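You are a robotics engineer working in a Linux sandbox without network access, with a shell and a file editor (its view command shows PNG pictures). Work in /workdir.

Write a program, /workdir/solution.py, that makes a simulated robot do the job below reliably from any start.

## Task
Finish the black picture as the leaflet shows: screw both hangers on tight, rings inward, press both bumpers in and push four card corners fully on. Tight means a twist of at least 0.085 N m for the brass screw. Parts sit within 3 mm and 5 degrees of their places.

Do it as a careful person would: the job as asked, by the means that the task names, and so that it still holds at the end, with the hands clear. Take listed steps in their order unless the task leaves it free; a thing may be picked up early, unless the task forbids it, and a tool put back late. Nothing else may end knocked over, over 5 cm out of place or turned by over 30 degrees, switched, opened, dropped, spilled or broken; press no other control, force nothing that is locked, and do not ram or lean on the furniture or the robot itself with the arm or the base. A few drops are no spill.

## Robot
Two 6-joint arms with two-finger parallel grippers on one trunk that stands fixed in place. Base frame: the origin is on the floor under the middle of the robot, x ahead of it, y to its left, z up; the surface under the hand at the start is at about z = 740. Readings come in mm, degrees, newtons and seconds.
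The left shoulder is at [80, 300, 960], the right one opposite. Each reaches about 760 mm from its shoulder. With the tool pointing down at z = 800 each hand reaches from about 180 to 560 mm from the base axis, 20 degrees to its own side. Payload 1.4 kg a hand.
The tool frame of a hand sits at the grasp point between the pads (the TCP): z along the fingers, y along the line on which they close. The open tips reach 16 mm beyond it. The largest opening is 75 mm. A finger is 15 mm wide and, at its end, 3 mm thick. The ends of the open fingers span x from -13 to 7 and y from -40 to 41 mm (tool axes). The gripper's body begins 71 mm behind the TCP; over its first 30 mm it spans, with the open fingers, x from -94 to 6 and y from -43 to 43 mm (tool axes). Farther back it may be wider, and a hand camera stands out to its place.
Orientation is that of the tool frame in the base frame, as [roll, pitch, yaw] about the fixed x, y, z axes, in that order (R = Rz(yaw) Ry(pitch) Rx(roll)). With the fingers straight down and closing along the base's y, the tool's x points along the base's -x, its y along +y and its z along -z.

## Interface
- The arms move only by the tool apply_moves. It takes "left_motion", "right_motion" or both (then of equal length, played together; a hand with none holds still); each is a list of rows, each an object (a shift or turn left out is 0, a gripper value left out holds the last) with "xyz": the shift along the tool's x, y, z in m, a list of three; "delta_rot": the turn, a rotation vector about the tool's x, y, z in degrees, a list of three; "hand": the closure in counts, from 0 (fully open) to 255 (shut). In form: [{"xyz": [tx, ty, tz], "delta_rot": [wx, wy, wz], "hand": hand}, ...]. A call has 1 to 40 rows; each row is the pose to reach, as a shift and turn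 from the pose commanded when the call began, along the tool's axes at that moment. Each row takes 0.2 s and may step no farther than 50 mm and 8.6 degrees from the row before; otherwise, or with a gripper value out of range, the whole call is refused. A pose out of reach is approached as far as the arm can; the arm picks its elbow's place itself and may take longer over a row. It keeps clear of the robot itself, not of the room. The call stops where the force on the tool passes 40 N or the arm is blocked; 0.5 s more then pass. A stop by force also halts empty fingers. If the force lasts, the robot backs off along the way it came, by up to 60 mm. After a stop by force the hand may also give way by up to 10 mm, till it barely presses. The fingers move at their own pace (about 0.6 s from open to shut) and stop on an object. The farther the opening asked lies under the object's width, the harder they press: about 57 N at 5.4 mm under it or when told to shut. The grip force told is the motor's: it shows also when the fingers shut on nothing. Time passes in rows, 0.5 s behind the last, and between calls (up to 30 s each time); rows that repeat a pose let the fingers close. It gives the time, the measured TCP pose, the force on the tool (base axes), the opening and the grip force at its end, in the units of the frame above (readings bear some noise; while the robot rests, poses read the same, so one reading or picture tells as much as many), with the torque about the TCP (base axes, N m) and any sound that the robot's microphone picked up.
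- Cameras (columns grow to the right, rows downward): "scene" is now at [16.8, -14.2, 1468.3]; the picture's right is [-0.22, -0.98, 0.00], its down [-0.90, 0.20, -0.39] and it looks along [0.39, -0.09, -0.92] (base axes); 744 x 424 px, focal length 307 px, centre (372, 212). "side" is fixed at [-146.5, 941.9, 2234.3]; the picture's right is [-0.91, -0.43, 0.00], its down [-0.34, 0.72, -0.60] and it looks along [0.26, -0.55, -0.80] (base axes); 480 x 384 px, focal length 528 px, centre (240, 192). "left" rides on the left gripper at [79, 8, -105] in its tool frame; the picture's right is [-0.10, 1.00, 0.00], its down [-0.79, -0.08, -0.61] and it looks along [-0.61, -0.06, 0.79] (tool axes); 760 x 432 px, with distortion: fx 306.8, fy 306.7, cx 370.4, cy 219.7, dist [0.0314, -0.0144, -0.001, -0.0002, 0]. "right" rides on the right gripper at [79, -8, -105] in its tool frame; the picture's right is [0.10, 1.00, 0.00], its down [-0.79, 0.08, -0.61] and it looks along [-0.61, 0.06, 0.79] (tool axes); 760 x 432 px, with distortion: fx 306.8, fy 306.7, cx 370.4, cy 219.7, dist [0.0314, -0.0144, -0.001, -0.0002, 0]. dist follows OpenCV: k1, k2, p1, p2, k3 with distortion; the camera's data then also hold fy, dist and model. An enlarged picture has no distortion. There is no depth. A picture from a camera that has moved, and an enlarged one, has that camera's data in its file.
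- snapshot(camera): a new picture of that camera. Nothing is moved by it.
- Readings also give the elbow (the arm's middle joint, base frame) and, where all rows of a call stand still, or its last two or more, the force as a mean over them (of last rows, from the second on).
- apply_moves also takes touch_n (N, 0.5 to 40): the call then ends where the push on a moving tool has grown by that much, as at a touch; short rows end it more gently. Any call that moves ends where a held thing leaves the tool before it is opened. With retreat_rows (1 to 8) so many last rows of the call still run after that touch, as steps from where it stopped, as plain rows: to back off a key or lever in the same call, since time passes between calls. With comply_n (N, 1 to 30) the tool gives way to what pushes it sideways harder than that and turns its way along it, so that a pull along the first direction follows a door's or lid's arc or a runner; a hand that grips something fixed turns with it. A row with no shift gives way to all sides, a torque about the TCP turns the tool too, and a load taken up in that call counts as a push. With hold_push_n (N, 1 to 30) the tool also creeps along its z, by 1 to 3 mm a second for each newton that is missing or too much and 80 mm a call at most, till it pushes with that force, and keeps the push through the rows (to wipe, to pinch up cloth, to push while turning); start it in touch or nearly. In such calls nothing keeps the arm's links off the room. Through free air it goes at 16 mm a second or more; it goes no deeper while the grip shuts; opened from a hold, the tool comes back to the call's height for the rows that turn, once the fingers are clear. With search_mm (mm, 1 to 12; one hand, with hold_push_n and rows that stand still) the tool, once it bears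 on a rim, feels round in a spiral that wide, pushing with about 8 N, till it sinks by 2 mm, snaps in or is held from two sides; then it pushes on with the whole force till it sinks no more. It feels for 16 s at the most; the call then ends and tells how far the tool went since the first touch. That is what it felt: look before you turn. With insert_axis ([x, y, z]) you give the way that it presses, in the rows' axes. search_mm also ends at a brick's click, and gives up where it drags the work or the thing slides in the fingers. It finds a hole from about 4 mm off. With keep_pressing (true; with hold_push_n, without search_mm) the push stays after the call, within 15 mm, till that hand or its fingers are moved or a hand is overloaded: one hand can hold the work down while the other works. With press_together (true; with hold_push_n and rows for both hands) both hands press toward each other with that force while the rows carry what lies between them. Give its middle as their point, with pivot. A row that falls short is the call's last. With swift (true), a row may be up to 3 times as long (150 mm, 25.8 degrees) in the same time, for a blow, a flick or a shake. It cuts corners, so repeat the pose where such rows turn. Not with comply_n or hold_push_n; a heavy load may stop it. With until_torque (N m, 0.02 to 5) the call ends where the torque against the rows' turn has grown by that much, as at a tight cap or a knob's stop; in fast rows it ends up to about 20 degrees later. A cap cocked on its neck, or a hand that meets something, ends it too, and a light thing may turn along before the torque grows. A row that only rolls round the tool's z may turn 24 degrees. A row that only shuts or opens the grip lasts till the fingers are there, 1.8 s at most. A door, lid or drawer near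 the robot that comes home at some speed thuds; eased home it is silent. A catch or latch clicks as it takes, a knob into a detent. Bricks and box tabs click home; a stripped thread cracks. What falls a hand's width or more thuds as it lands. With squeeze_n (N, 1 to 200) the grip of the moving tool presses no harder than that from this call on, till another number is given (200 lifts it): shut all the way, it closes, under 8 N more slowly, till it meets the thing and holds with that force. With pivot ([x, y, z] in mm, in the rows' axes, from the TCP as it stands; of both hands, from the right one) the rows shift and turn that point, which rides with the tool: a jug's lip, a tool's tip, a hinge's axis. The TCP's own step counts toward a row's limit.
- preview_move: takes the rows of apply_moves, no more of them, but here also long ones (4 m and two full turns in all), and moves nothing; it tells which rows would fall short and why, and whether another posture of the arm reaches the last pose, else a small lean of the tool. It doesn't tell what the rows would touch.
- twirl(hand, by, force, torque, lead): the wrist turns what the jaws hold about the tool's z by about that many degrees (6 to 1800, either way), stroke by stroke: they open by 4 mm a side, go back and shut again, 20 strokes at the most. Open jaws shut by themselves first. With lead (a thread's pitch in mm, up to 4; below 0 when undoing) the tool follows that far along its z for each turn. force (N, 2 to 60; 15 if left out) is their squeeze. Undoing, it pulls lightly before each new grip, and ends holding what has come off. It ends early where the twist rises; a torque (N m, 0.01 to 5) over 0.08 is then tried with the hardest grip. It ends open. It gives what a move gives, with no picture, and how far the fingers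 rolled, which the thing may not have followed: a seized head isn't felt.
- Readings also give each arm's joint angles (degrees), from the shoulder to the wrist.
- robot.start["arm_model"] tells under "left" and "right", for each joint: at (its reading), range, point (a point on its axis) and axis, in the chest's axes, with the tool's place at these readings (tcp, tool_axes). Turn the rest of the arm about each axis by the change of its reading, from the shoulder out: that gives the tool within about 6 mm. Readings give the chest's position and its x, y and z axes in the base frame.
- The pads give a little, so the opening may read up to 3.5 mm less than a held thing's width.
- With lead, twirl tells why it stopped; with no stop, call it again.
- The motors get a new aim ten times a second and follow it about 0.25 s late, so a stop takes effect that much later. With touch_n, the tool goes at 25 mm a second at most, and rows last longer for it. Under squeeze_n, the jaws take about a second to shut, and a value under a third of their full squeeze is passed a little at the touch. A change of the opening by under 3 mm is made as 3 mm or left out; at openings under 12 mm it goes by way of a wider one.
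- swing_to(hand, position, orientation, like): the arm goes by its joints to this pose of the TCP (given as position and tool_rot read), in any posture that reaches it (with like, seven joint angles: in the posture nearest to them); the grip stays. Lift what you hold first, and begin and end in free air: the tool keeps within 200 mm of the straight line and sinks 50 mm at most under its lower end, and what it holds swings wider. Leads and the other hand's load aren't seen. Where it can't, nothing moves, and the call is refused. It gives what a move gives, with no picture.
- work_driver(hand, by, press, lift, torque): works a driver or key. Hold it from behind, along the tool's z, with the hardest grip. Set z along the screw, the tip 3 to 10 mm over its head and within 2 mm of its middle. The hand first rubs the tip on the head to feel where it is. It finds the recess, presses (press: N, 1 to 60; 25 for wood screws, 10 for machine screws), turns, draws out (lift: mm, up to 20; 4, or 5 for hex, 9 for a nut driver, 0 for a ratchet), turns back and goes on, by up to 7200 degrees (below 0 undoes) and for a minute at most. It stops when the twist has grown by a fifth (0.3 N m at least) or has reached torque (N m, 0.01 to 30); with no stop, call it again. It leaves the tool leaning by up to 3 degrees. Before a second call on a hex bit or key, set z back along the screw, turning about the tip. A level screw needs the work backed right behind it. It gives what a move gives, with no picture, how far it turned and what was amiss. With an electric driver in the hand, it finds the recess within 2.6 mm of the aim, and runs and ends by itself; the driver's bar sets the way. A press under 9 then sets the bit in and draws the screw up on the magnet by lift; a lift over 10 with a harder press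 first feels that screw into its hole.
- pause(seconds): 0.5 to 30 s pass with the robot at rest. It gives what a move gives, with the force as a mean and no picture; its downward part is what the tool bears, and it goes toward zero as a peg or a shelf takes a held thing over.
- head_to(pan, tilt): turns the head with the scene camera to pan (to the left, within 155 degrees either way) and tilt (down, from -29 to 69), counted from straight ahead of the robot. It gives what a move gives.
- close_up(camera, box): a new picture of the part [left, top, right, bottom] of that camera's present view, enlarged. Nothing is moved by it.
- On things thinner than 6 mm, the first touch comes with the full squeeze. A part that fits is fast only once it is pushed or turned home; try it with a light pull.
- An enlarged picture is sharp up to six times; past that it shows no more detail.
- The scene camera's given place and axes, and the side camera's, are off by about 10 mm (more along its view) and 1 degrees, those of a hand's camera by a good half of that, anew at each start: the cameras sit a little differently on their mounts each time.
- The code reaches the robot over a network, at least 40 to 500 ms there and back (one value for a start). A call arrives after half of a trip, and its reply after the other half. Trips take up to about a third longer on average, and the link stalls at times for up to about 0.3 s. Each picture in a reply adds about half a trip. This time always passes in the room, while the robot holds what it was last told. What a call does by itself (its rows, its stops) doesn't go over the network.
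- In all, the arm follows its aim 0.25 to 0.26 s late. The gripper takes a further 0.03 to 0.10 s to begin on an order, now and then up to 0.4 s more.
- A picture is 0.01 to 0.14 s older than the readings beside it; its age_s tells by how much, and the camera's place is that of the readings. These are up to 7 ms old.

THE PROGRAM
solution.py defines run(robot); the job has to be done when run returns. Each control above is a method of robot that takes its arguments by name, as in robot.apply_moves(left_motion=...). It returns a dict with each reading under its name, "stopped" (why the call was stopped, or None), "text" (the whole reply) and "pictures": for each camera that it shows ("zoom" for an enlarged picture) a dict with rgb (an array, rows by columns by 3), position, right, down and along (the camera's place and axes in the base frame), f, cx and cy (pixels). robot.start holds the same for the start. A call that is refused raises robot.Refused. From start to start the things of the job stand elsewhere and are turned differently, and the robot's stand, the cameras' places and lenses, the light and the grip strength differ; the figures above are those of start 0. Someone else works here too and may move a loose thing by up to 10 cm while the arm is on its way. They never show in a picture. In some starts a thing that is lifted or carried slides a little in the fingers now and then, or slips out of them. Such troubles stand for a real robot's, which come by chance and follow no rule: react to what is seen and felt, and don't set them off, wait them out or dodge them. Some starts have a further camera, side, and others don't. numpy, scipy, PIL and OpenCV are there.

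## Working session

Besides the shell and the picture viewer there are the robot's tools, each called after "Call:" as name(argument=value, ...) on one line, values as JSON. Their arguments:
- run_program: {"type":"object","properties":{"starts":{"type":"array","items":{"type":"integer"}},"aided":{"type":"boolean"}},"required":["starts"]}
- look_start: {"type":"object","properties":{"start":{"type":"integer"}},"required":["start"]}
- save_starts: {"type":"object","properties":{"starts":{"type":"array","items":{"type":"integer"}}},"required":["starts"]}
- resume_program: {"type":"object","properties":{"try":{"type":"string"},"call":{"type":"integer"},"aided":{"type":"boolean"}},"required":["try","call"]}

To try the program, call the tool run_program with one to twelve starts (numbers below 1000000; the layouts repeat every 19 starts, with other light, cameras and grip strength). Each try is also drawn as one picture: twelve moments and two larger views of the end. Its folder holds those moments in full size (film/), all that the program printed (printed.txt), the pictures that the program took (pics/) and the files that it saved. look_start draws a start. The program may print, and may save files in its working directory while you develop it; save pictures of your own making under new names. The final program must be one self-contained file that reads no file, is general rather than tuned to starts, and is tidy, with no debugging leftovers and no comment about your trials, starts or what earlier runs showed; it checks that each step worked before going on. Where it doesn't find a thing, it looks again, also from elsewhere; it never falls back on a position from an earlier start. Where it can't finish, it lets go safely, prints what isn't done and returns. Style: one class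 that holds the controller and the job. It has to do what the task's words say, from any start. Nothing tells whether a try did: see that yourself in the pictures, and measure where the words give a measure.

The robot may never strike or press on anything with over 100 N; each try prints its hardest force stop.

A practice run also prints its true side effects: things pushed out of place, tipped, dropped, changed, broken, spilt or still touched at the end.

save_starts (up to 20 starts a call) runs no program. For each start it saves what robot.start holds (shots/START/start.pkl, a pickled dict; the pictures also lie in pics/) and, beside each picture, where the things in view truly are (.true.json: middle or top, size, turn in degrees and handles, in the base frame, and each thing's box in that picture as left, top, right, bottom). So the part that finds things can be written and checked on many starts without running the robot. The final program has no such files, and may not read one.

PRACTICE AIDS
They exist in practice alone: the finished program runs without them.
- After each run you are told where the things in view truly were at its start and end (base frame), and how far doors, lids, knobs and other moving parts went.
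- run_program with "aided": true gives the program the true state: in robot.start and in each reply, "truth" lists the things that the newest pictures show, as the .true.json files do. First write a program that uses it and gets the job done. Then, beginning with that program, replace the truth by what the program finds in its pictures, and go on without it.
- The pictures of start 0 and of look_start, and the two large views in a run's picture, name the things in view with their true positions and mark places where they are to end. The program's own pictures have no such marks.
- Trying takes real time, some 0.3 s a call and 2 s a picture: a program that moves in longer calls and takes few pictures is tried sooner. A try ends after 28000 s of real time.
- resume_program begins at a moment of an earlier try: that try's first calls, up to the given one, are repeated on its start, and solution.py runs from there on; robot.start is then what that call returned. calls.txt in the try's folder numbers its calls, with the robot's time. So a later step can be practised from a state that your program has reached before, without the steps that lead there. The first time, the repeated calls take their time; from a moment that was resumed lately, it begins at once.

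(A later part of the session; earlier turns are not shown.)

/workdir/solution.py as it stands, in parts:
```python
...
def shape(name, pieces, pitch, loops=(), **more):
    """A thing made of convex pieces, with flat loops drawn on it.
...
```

```bash
cd /workdir; cmp solution.py /tmp/solution_057.py && echo same; ls runs | tail -15; ls runs/057_start196; for s in 196 198 200; do echo == $s; cat runs/057_start$s/printed.txt | tail -30; done
```

```text
same
056_start185
056_start187
056_start189
057_start190
057_start191
057_start192
057_start193
057_start194
057_start195
057_start196
057_start197
057_start198
057_start199
057_start200
057_start201
calls.txt
film
film.png
pics
printed.txt
solution.py
== 196
right screw: no hanger is found
lower right corner: the corner is not where it was
The picture is finished.
== 198
upper left corner: the corner does not go home
upper left corner: the corner has come off
lower right corner: the corner is not where it was
lower right corner: the corner is not where it was
lower right corner: the corner is not where it was
lower right corner: the corner is not where it was
lower right corner: no corner is found
lower right corner: no corner is found
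lower right corner: no corner is found
lower right corner: no corner is found
lower right corner: the corner is not where it was
lower right corner: the corner is not where it was
lower right corner: the fingers missed the corner
lower right corner: the corner is not where it was
Not done: lower right corner
== 200
The picture is finished.
```

View /workdir/runs/057_start196/film.png

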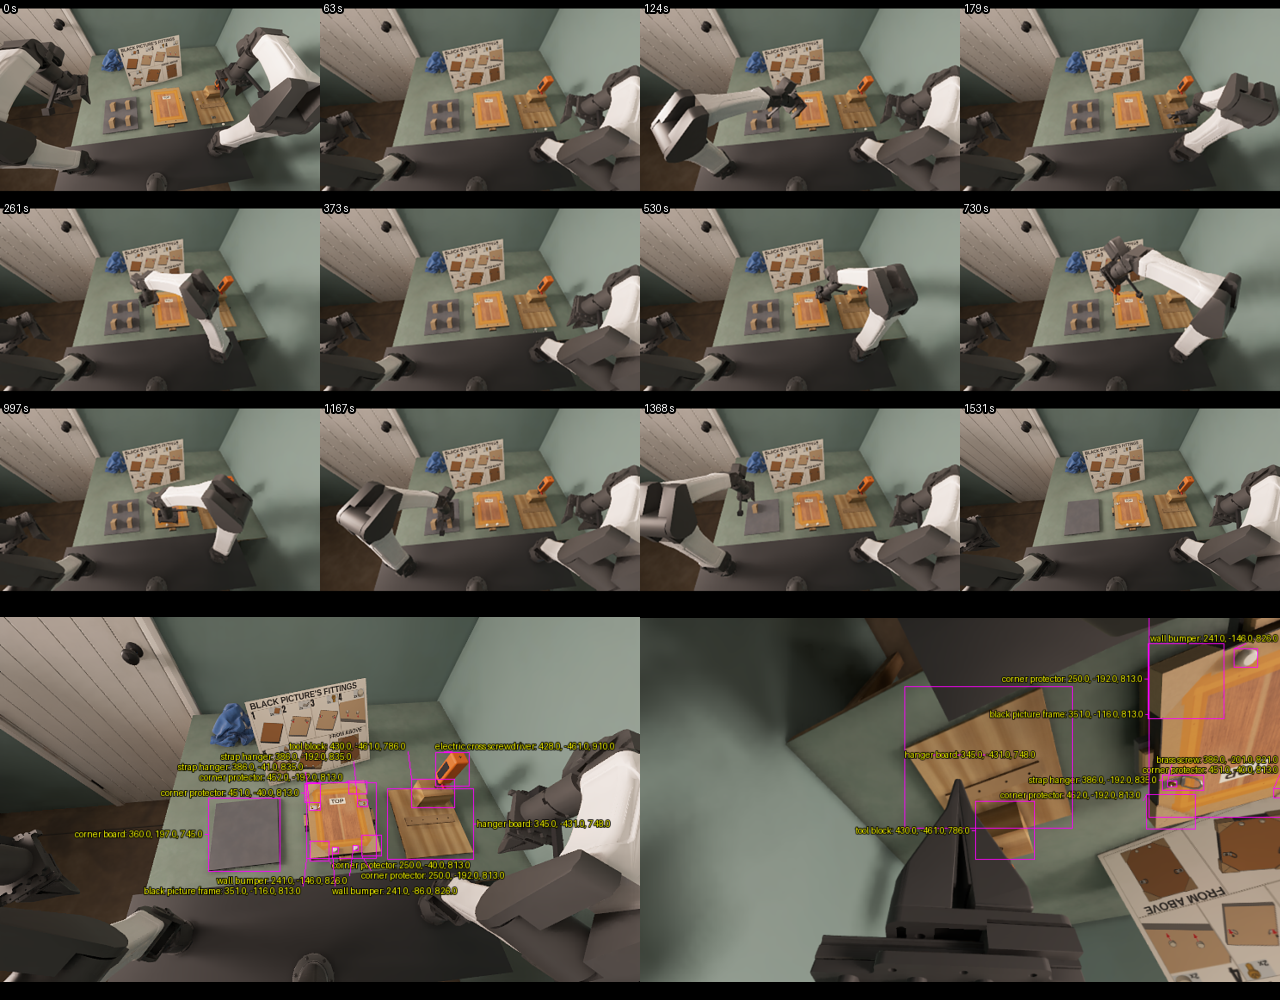

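View /workdir/runs/057_start200/film.png

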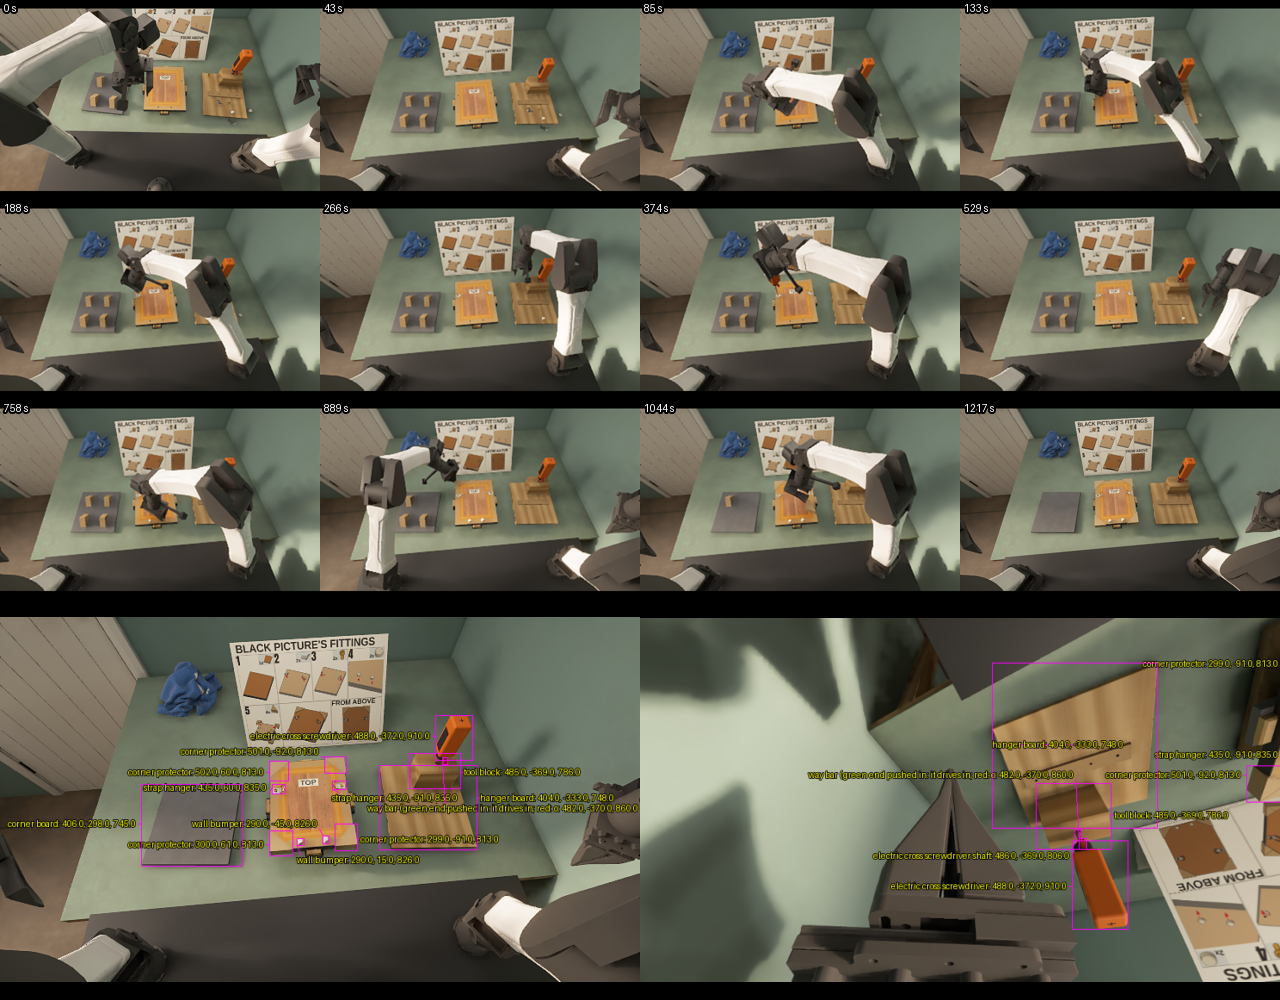

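View /workdir/runs/057_start198/film.png

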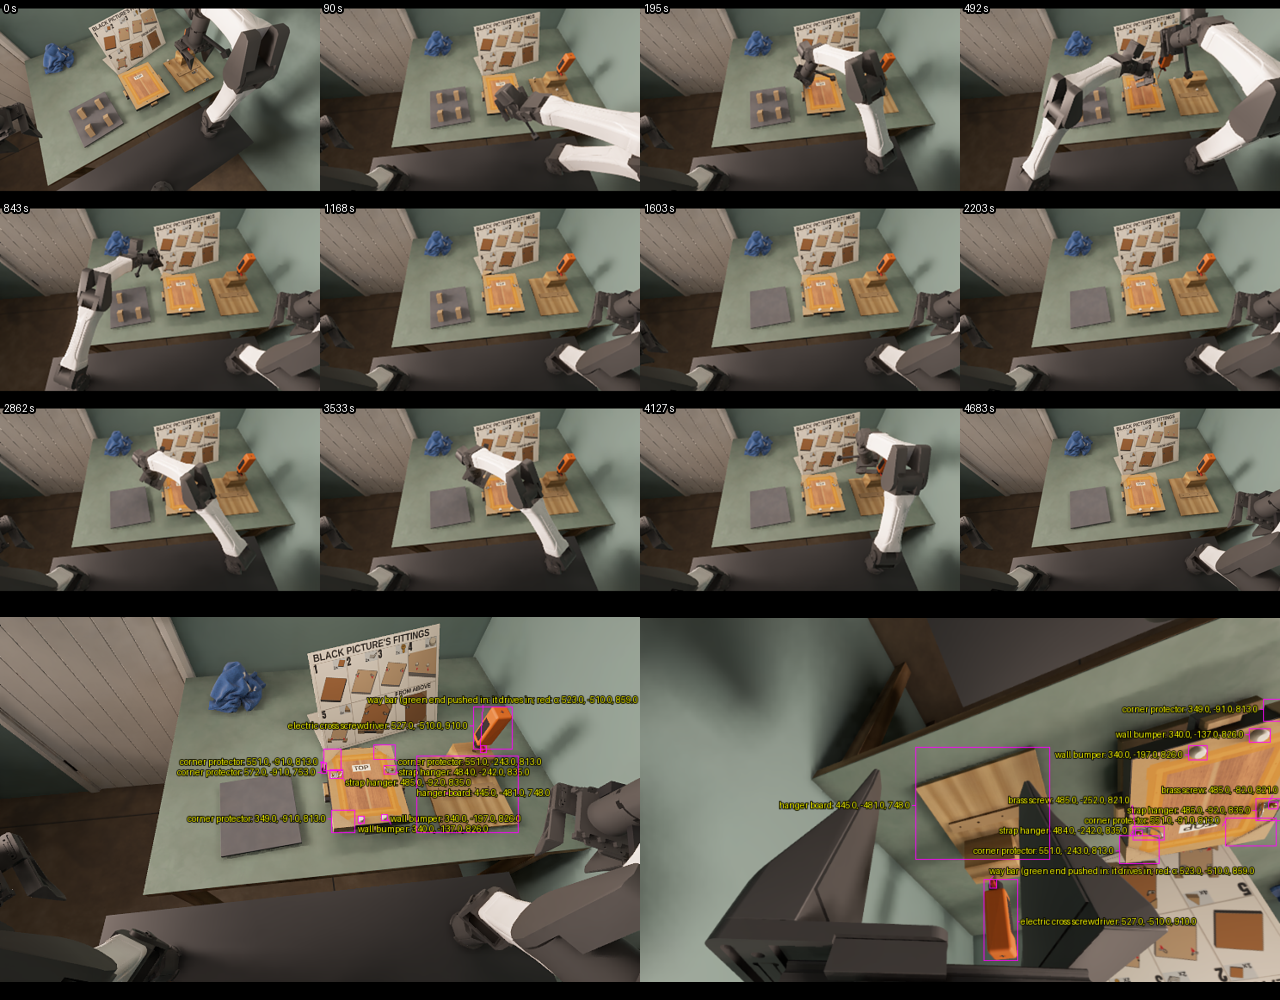

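```bash
cd /workdir; for s in 196 200; do echo == $s; ls runs/057_start$s/pics | grep png | tail -14 | tr '\n' ' '; echo; ls runs/057_start$s/pics | grep -c png; ls runs/057_start$s/film; tail -14 runs/057_start$s/calls.txt | cut -c1-200; grep -n work_driver runs/057_start$s/calls.txt | cut -c1-400; done
```

```text
== 196
865_zoom.png 866_zoom.png 867_zoom.png 868_zoom.png 869_zoom.png 870_zoom.png 871_zoom.png 872_zoom.png 873_zoom.png 874_zoom.png 875_zoom.png 876_zoom.png 877_zoom.png 878_zoom.png 
342
00_0s.png
01_63s.png
02_124s.png
03_179s.png
04_261s.png
05_373s.png
06_530s.png
07_730s.png
08_997s.png
09_1167s.png
10_1368s.png
11_1531s.png
810 1526.0 s close_up
811 1526.3 s close_up
812 1526.8 s close_up
813 1527.2 s close_up
814 1527.6 s close_up
815 1528.0 s close_up
816 1528.5 s close_up
817 1528.9 s close_up
818 1529.3 s close_up
819 1529.6 s close_up
820 1530.0 s close_up
821 1530.4 s close_up
822 1530.8 s close_up
823 1531.2 s close_up
== 200
724_zoom.png 725_zoom.png 726_zoom.png 727_zoom.png 728_zoom.png 729_zoom.png 730_zoom.png 731_zoom.png 732_zoom.png 733_zoom.png 734_zoom.png 735_zoom.png 736_zoom.png 737_zoom.png 
272
00_0s.png
01_43s.png
02_85s.png
03_133s.png
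04_188s.png
05_266s.png
06_374s.png
07_529s.png
08_758s.png
09_889s.png
10_1044s.png
11_1217s.png
669 1211.3 s close_up
670 1211.6 s close_up
671 1212.0 s close_up
672 1212.4 s close_up
673 1212.9 s close_up
674 1213.2 s close_up
675 1213.7 s close_up
676 1214.1 s close_up
677 1214.5 s close_up
678 1214.9 s close_up
679 1215.3 s close_up
680 1215.7 s close_up
681 1216.1 s close_up
682 1216.4 s close_up
```

```bash
cd /workdir; for s in $(seq 190 201); do echo == $s; grep work_driver runs/057_start$s/calls.txt | cut -c1-260; done; grep -n "work_driver" -B25 -A30 solution.py | sed -n 1,160p
```

```text
== 190
== 191
== 192
== 193
== 194
== 195
== 196
== 197
== 198
== 199
== 200
== 201
```

```bash
cd /workdir; python3 - <<'E'
import glob,cv2,numpy as np
for s in (196,200):
    fs=sorted(glob.glob(f'runs/057_start{s}/pics/*_zoom.png'),key=lambda p:int(p.split('/')[-1].split('_')[0]))[-20:]
    ims=[]
    for f in fs:
        im=cv2.imread(f); h,w=im.shape[:2]; k=min(380/w,280/h); im=cv2.resize(im,None,fx=k,fy=k,interpolation=cv2.INTER_AREA)
        c=np.zeros((280,380,3),np.uint8); c[:im.shape[0],:im.shape[1]]=im[:280,:380]
        cv2.putText(c,f.split('/')[-1][:3],(4,18),0,.6,(0,255,255),2); ims.append(c)
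    cv2.imwrite(f'/tmp/end_{s}.png',np.vstack([np.hstack(ims[i:i+5]) for i in range(0,20,5)]))
E
grep -n "click\|clutch" solution.py | head -30
```

```text
2023:        """Presses the driver into the screw, which starts it, till its clutch clicks."""
2033:            screw.tight = 'click' in self.reply['text']
2040:        self.require(screw.tight, 'the driver did not click')
```

View /tmp/end_196.png

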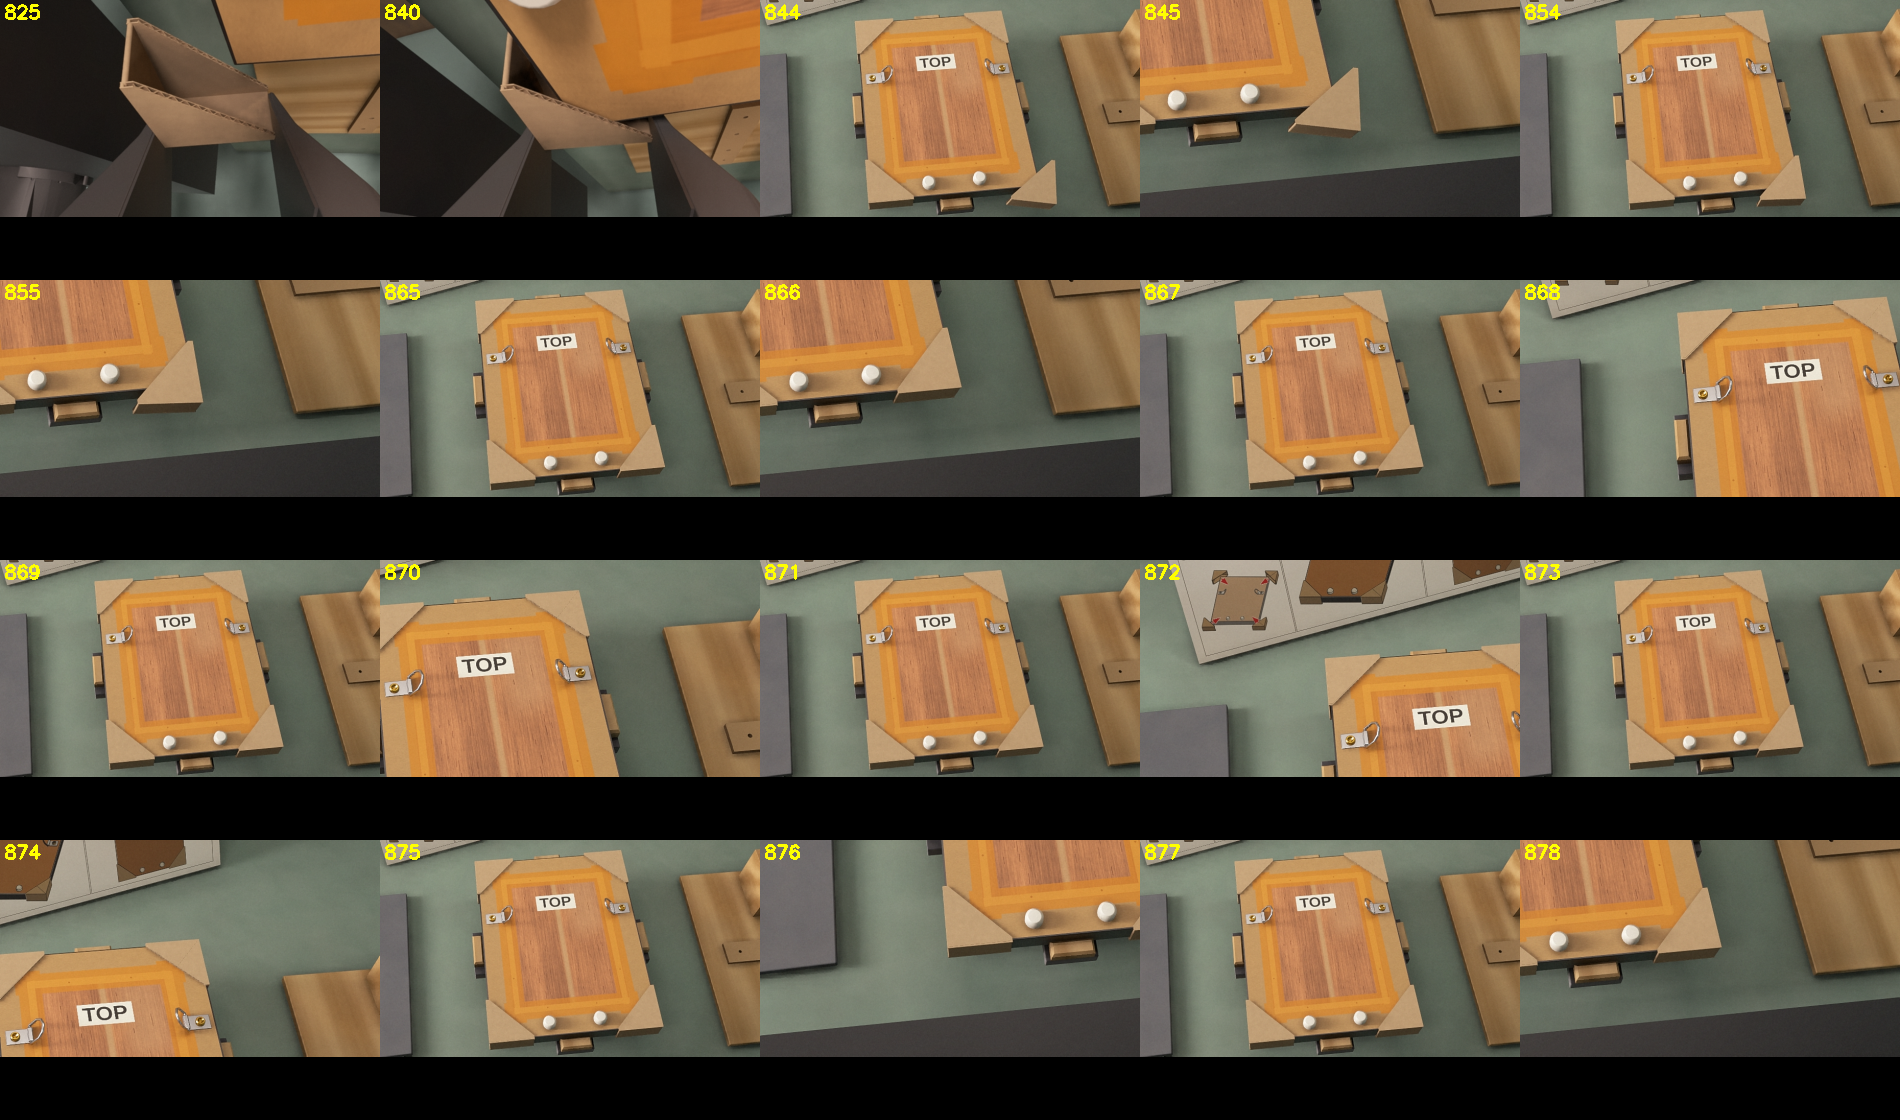

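View /tmp/end_200.png

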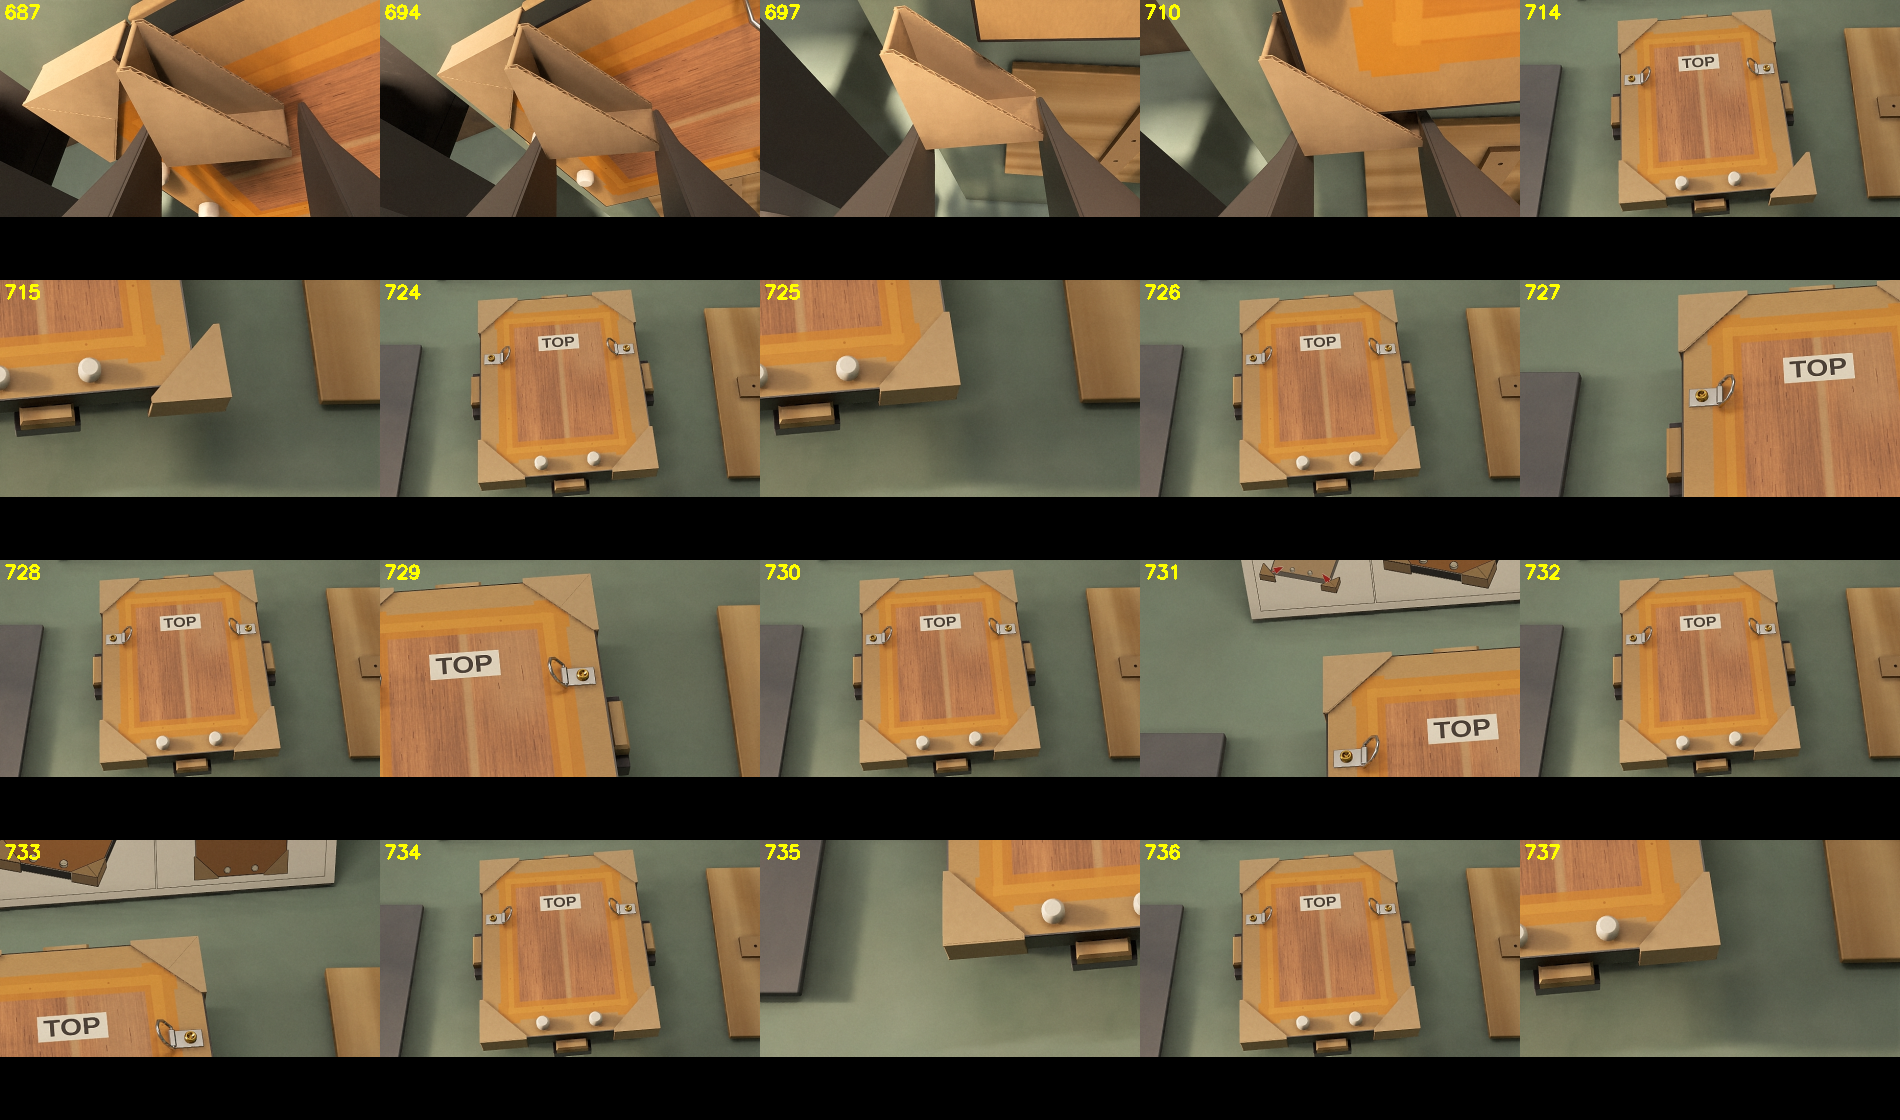

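```bash
cd /workdir; for s in $(seq 190 201); do echo "== $s"; cat runs/057_start$s/printed.txt | uniq -c; done; cat runs/057_start196/pics/877_zoom.json; python3 - <<'E'
import glob,cv2,json,numpy as np
def zs(s): return sorted(glob.glob(f'runs/057_start{s}/pics/*_zoom.png'),key=lambda p:int(p.split('/')[-1].split('_')[0]))
ims=[]
for s in range(190,202):
    fs=zs(s); f=fs[-2]
    im=cv2.imread(f); h,w=im.shape[:2]
    im=cv2.resize(im[:,(w-h)//2:(w+h)//2],(470,470),interpolation=cv2.INTER_AREA)
    cv2.putText(im,f'{s}',(4,22),0,.8,(0,255,255),2); ims.append(im)
cv2.imwrite('/tmp/end_all.png',np.vstack([np.hstack(ims[i:i+4]) for i in range(0,12,4)]))
for s in (192,198,199): print(s,len(zs(s)))
E
```

```text
== 190
      1 left bumper: the fingers do not get to the bumper
      1 lower right corner: the corner has turned in the fingers
      1 The picture is finished.
== 191
      1 The picture is finished.
== 192
      1 upper left corner: the corner does not go on
      1 The picture is finished.
== 193
      1 left screw: the screw is not where it was
      1 The picture is finished.
== 194
      1 right screw: the hanger is not where it was
      1 The picture is finished.
== 195
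      1 The picture is finished.
== 196
      1 right screw: no hanger is found
      1 lower right corner: the corner is not where it was
      1 The picture is finished.
== 197
      1 The picture is finished.
== 198
      1 upper left corner: the corner does not go home
      1 upper left corner: the corner has come off
      4 lower right corner: the corner is not where it was
      4 lower right corner: no corner is found
      2 lower right corner: the corner is not where it was
      1 lower right corner: the fingers missed the corner
      1 lower right corner: the corner is not where it was
      1 Not done: lower right corner
== 199
      1 upper left corner: the corner does not go on
      1 The picture is finished.
== 200
      1 The picture is finished.
== 201
      1 left screw: the hanger is not where it was
      1 The picture is finished.
{"position": [27.8, -7.7, 1476.4], "right": [-0.1031, -0.9947, 0.0], "down": [-0.8615, 0.0893, -0.4998], "along": [0.4972, -0.0515, -0.8661], "f": 1134.5, "cx": 259.1, "cy": 113.8, "age_s": 0.04}192 209
198 576
199 215
```

View /tmp/end_all.png

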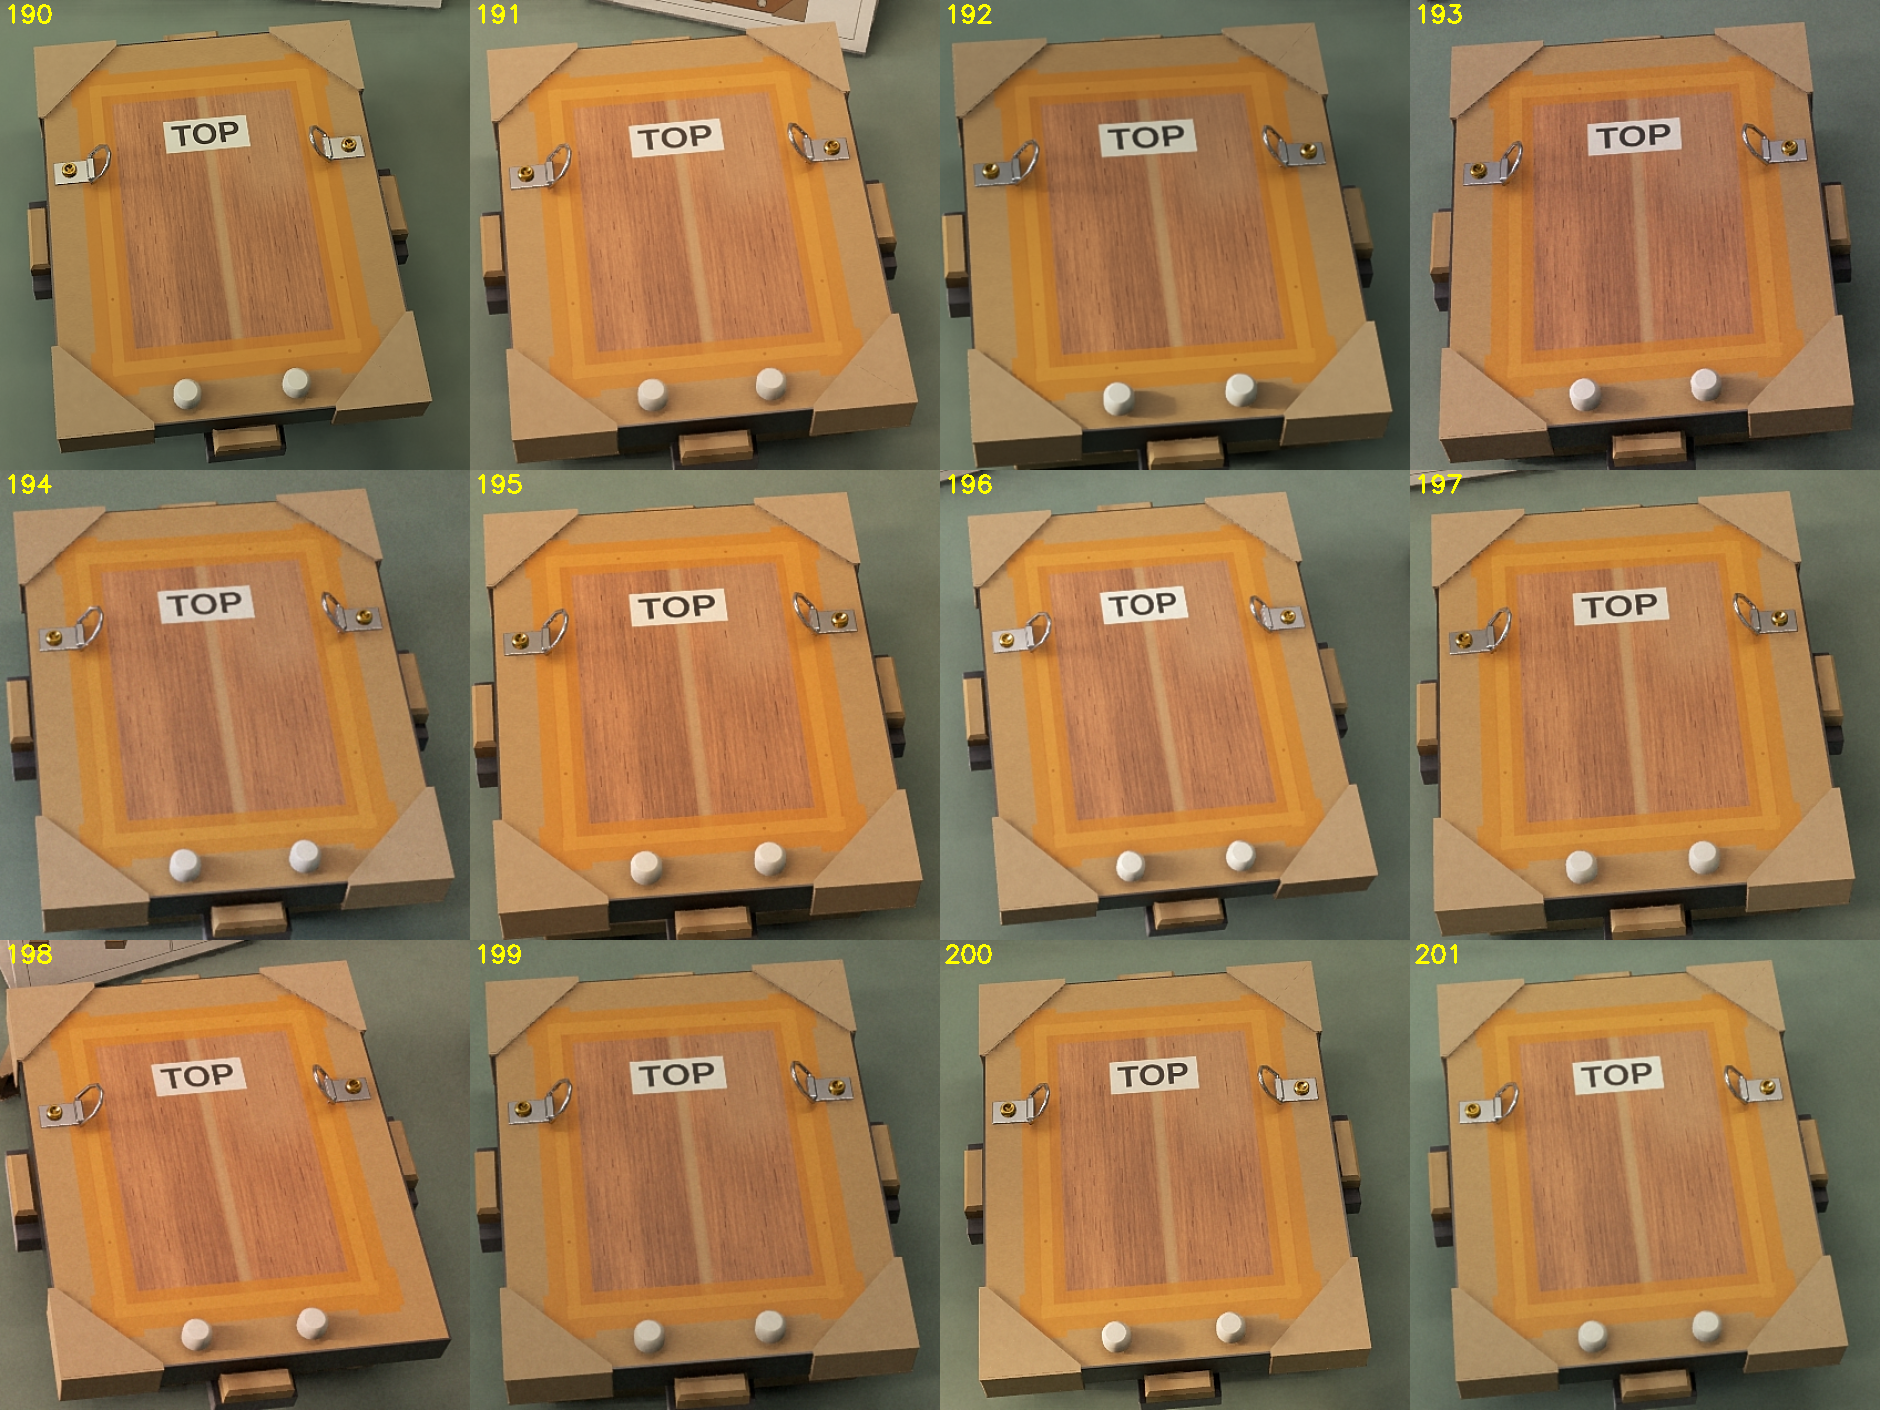

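```bash
cd /workdir; python3 - <<'E'
import glob,cv2,json,numpy as np
def zs(s): return sorted(glob.glob(f'runs/057_start{s}/pics/*_zoom.png'),key=lambda p:int(p.split('/')[-1].split('_')[0]))
def sheet(fs,name,n=8):
    ims=[]
    for f in fs:
        im=cv2.resize(cv2.imread(f),(240,137),interpolation=cv2.INTER_AREA)
        cv2.putText(im,f.split('/')[-1].split('_')[0],(2,14),0,.5,(0,255,255),2); ims.append(im)
    while len(ims)%n: ims.append(ims[0]*0)
    cv2.imwrite(name,np.vstack([np.hstack(ims[i:i+n]) for i in range(0,len(ims),n)]))
sheet(zs(192)[-100:-20],'/tmp/c192.png'); sheet(zs(199)[-100:-20],'/tmp/c199.png'); sheet(zs(198)[125:205],'/tmp/c198.png')
E
```

```text
(no output)
```

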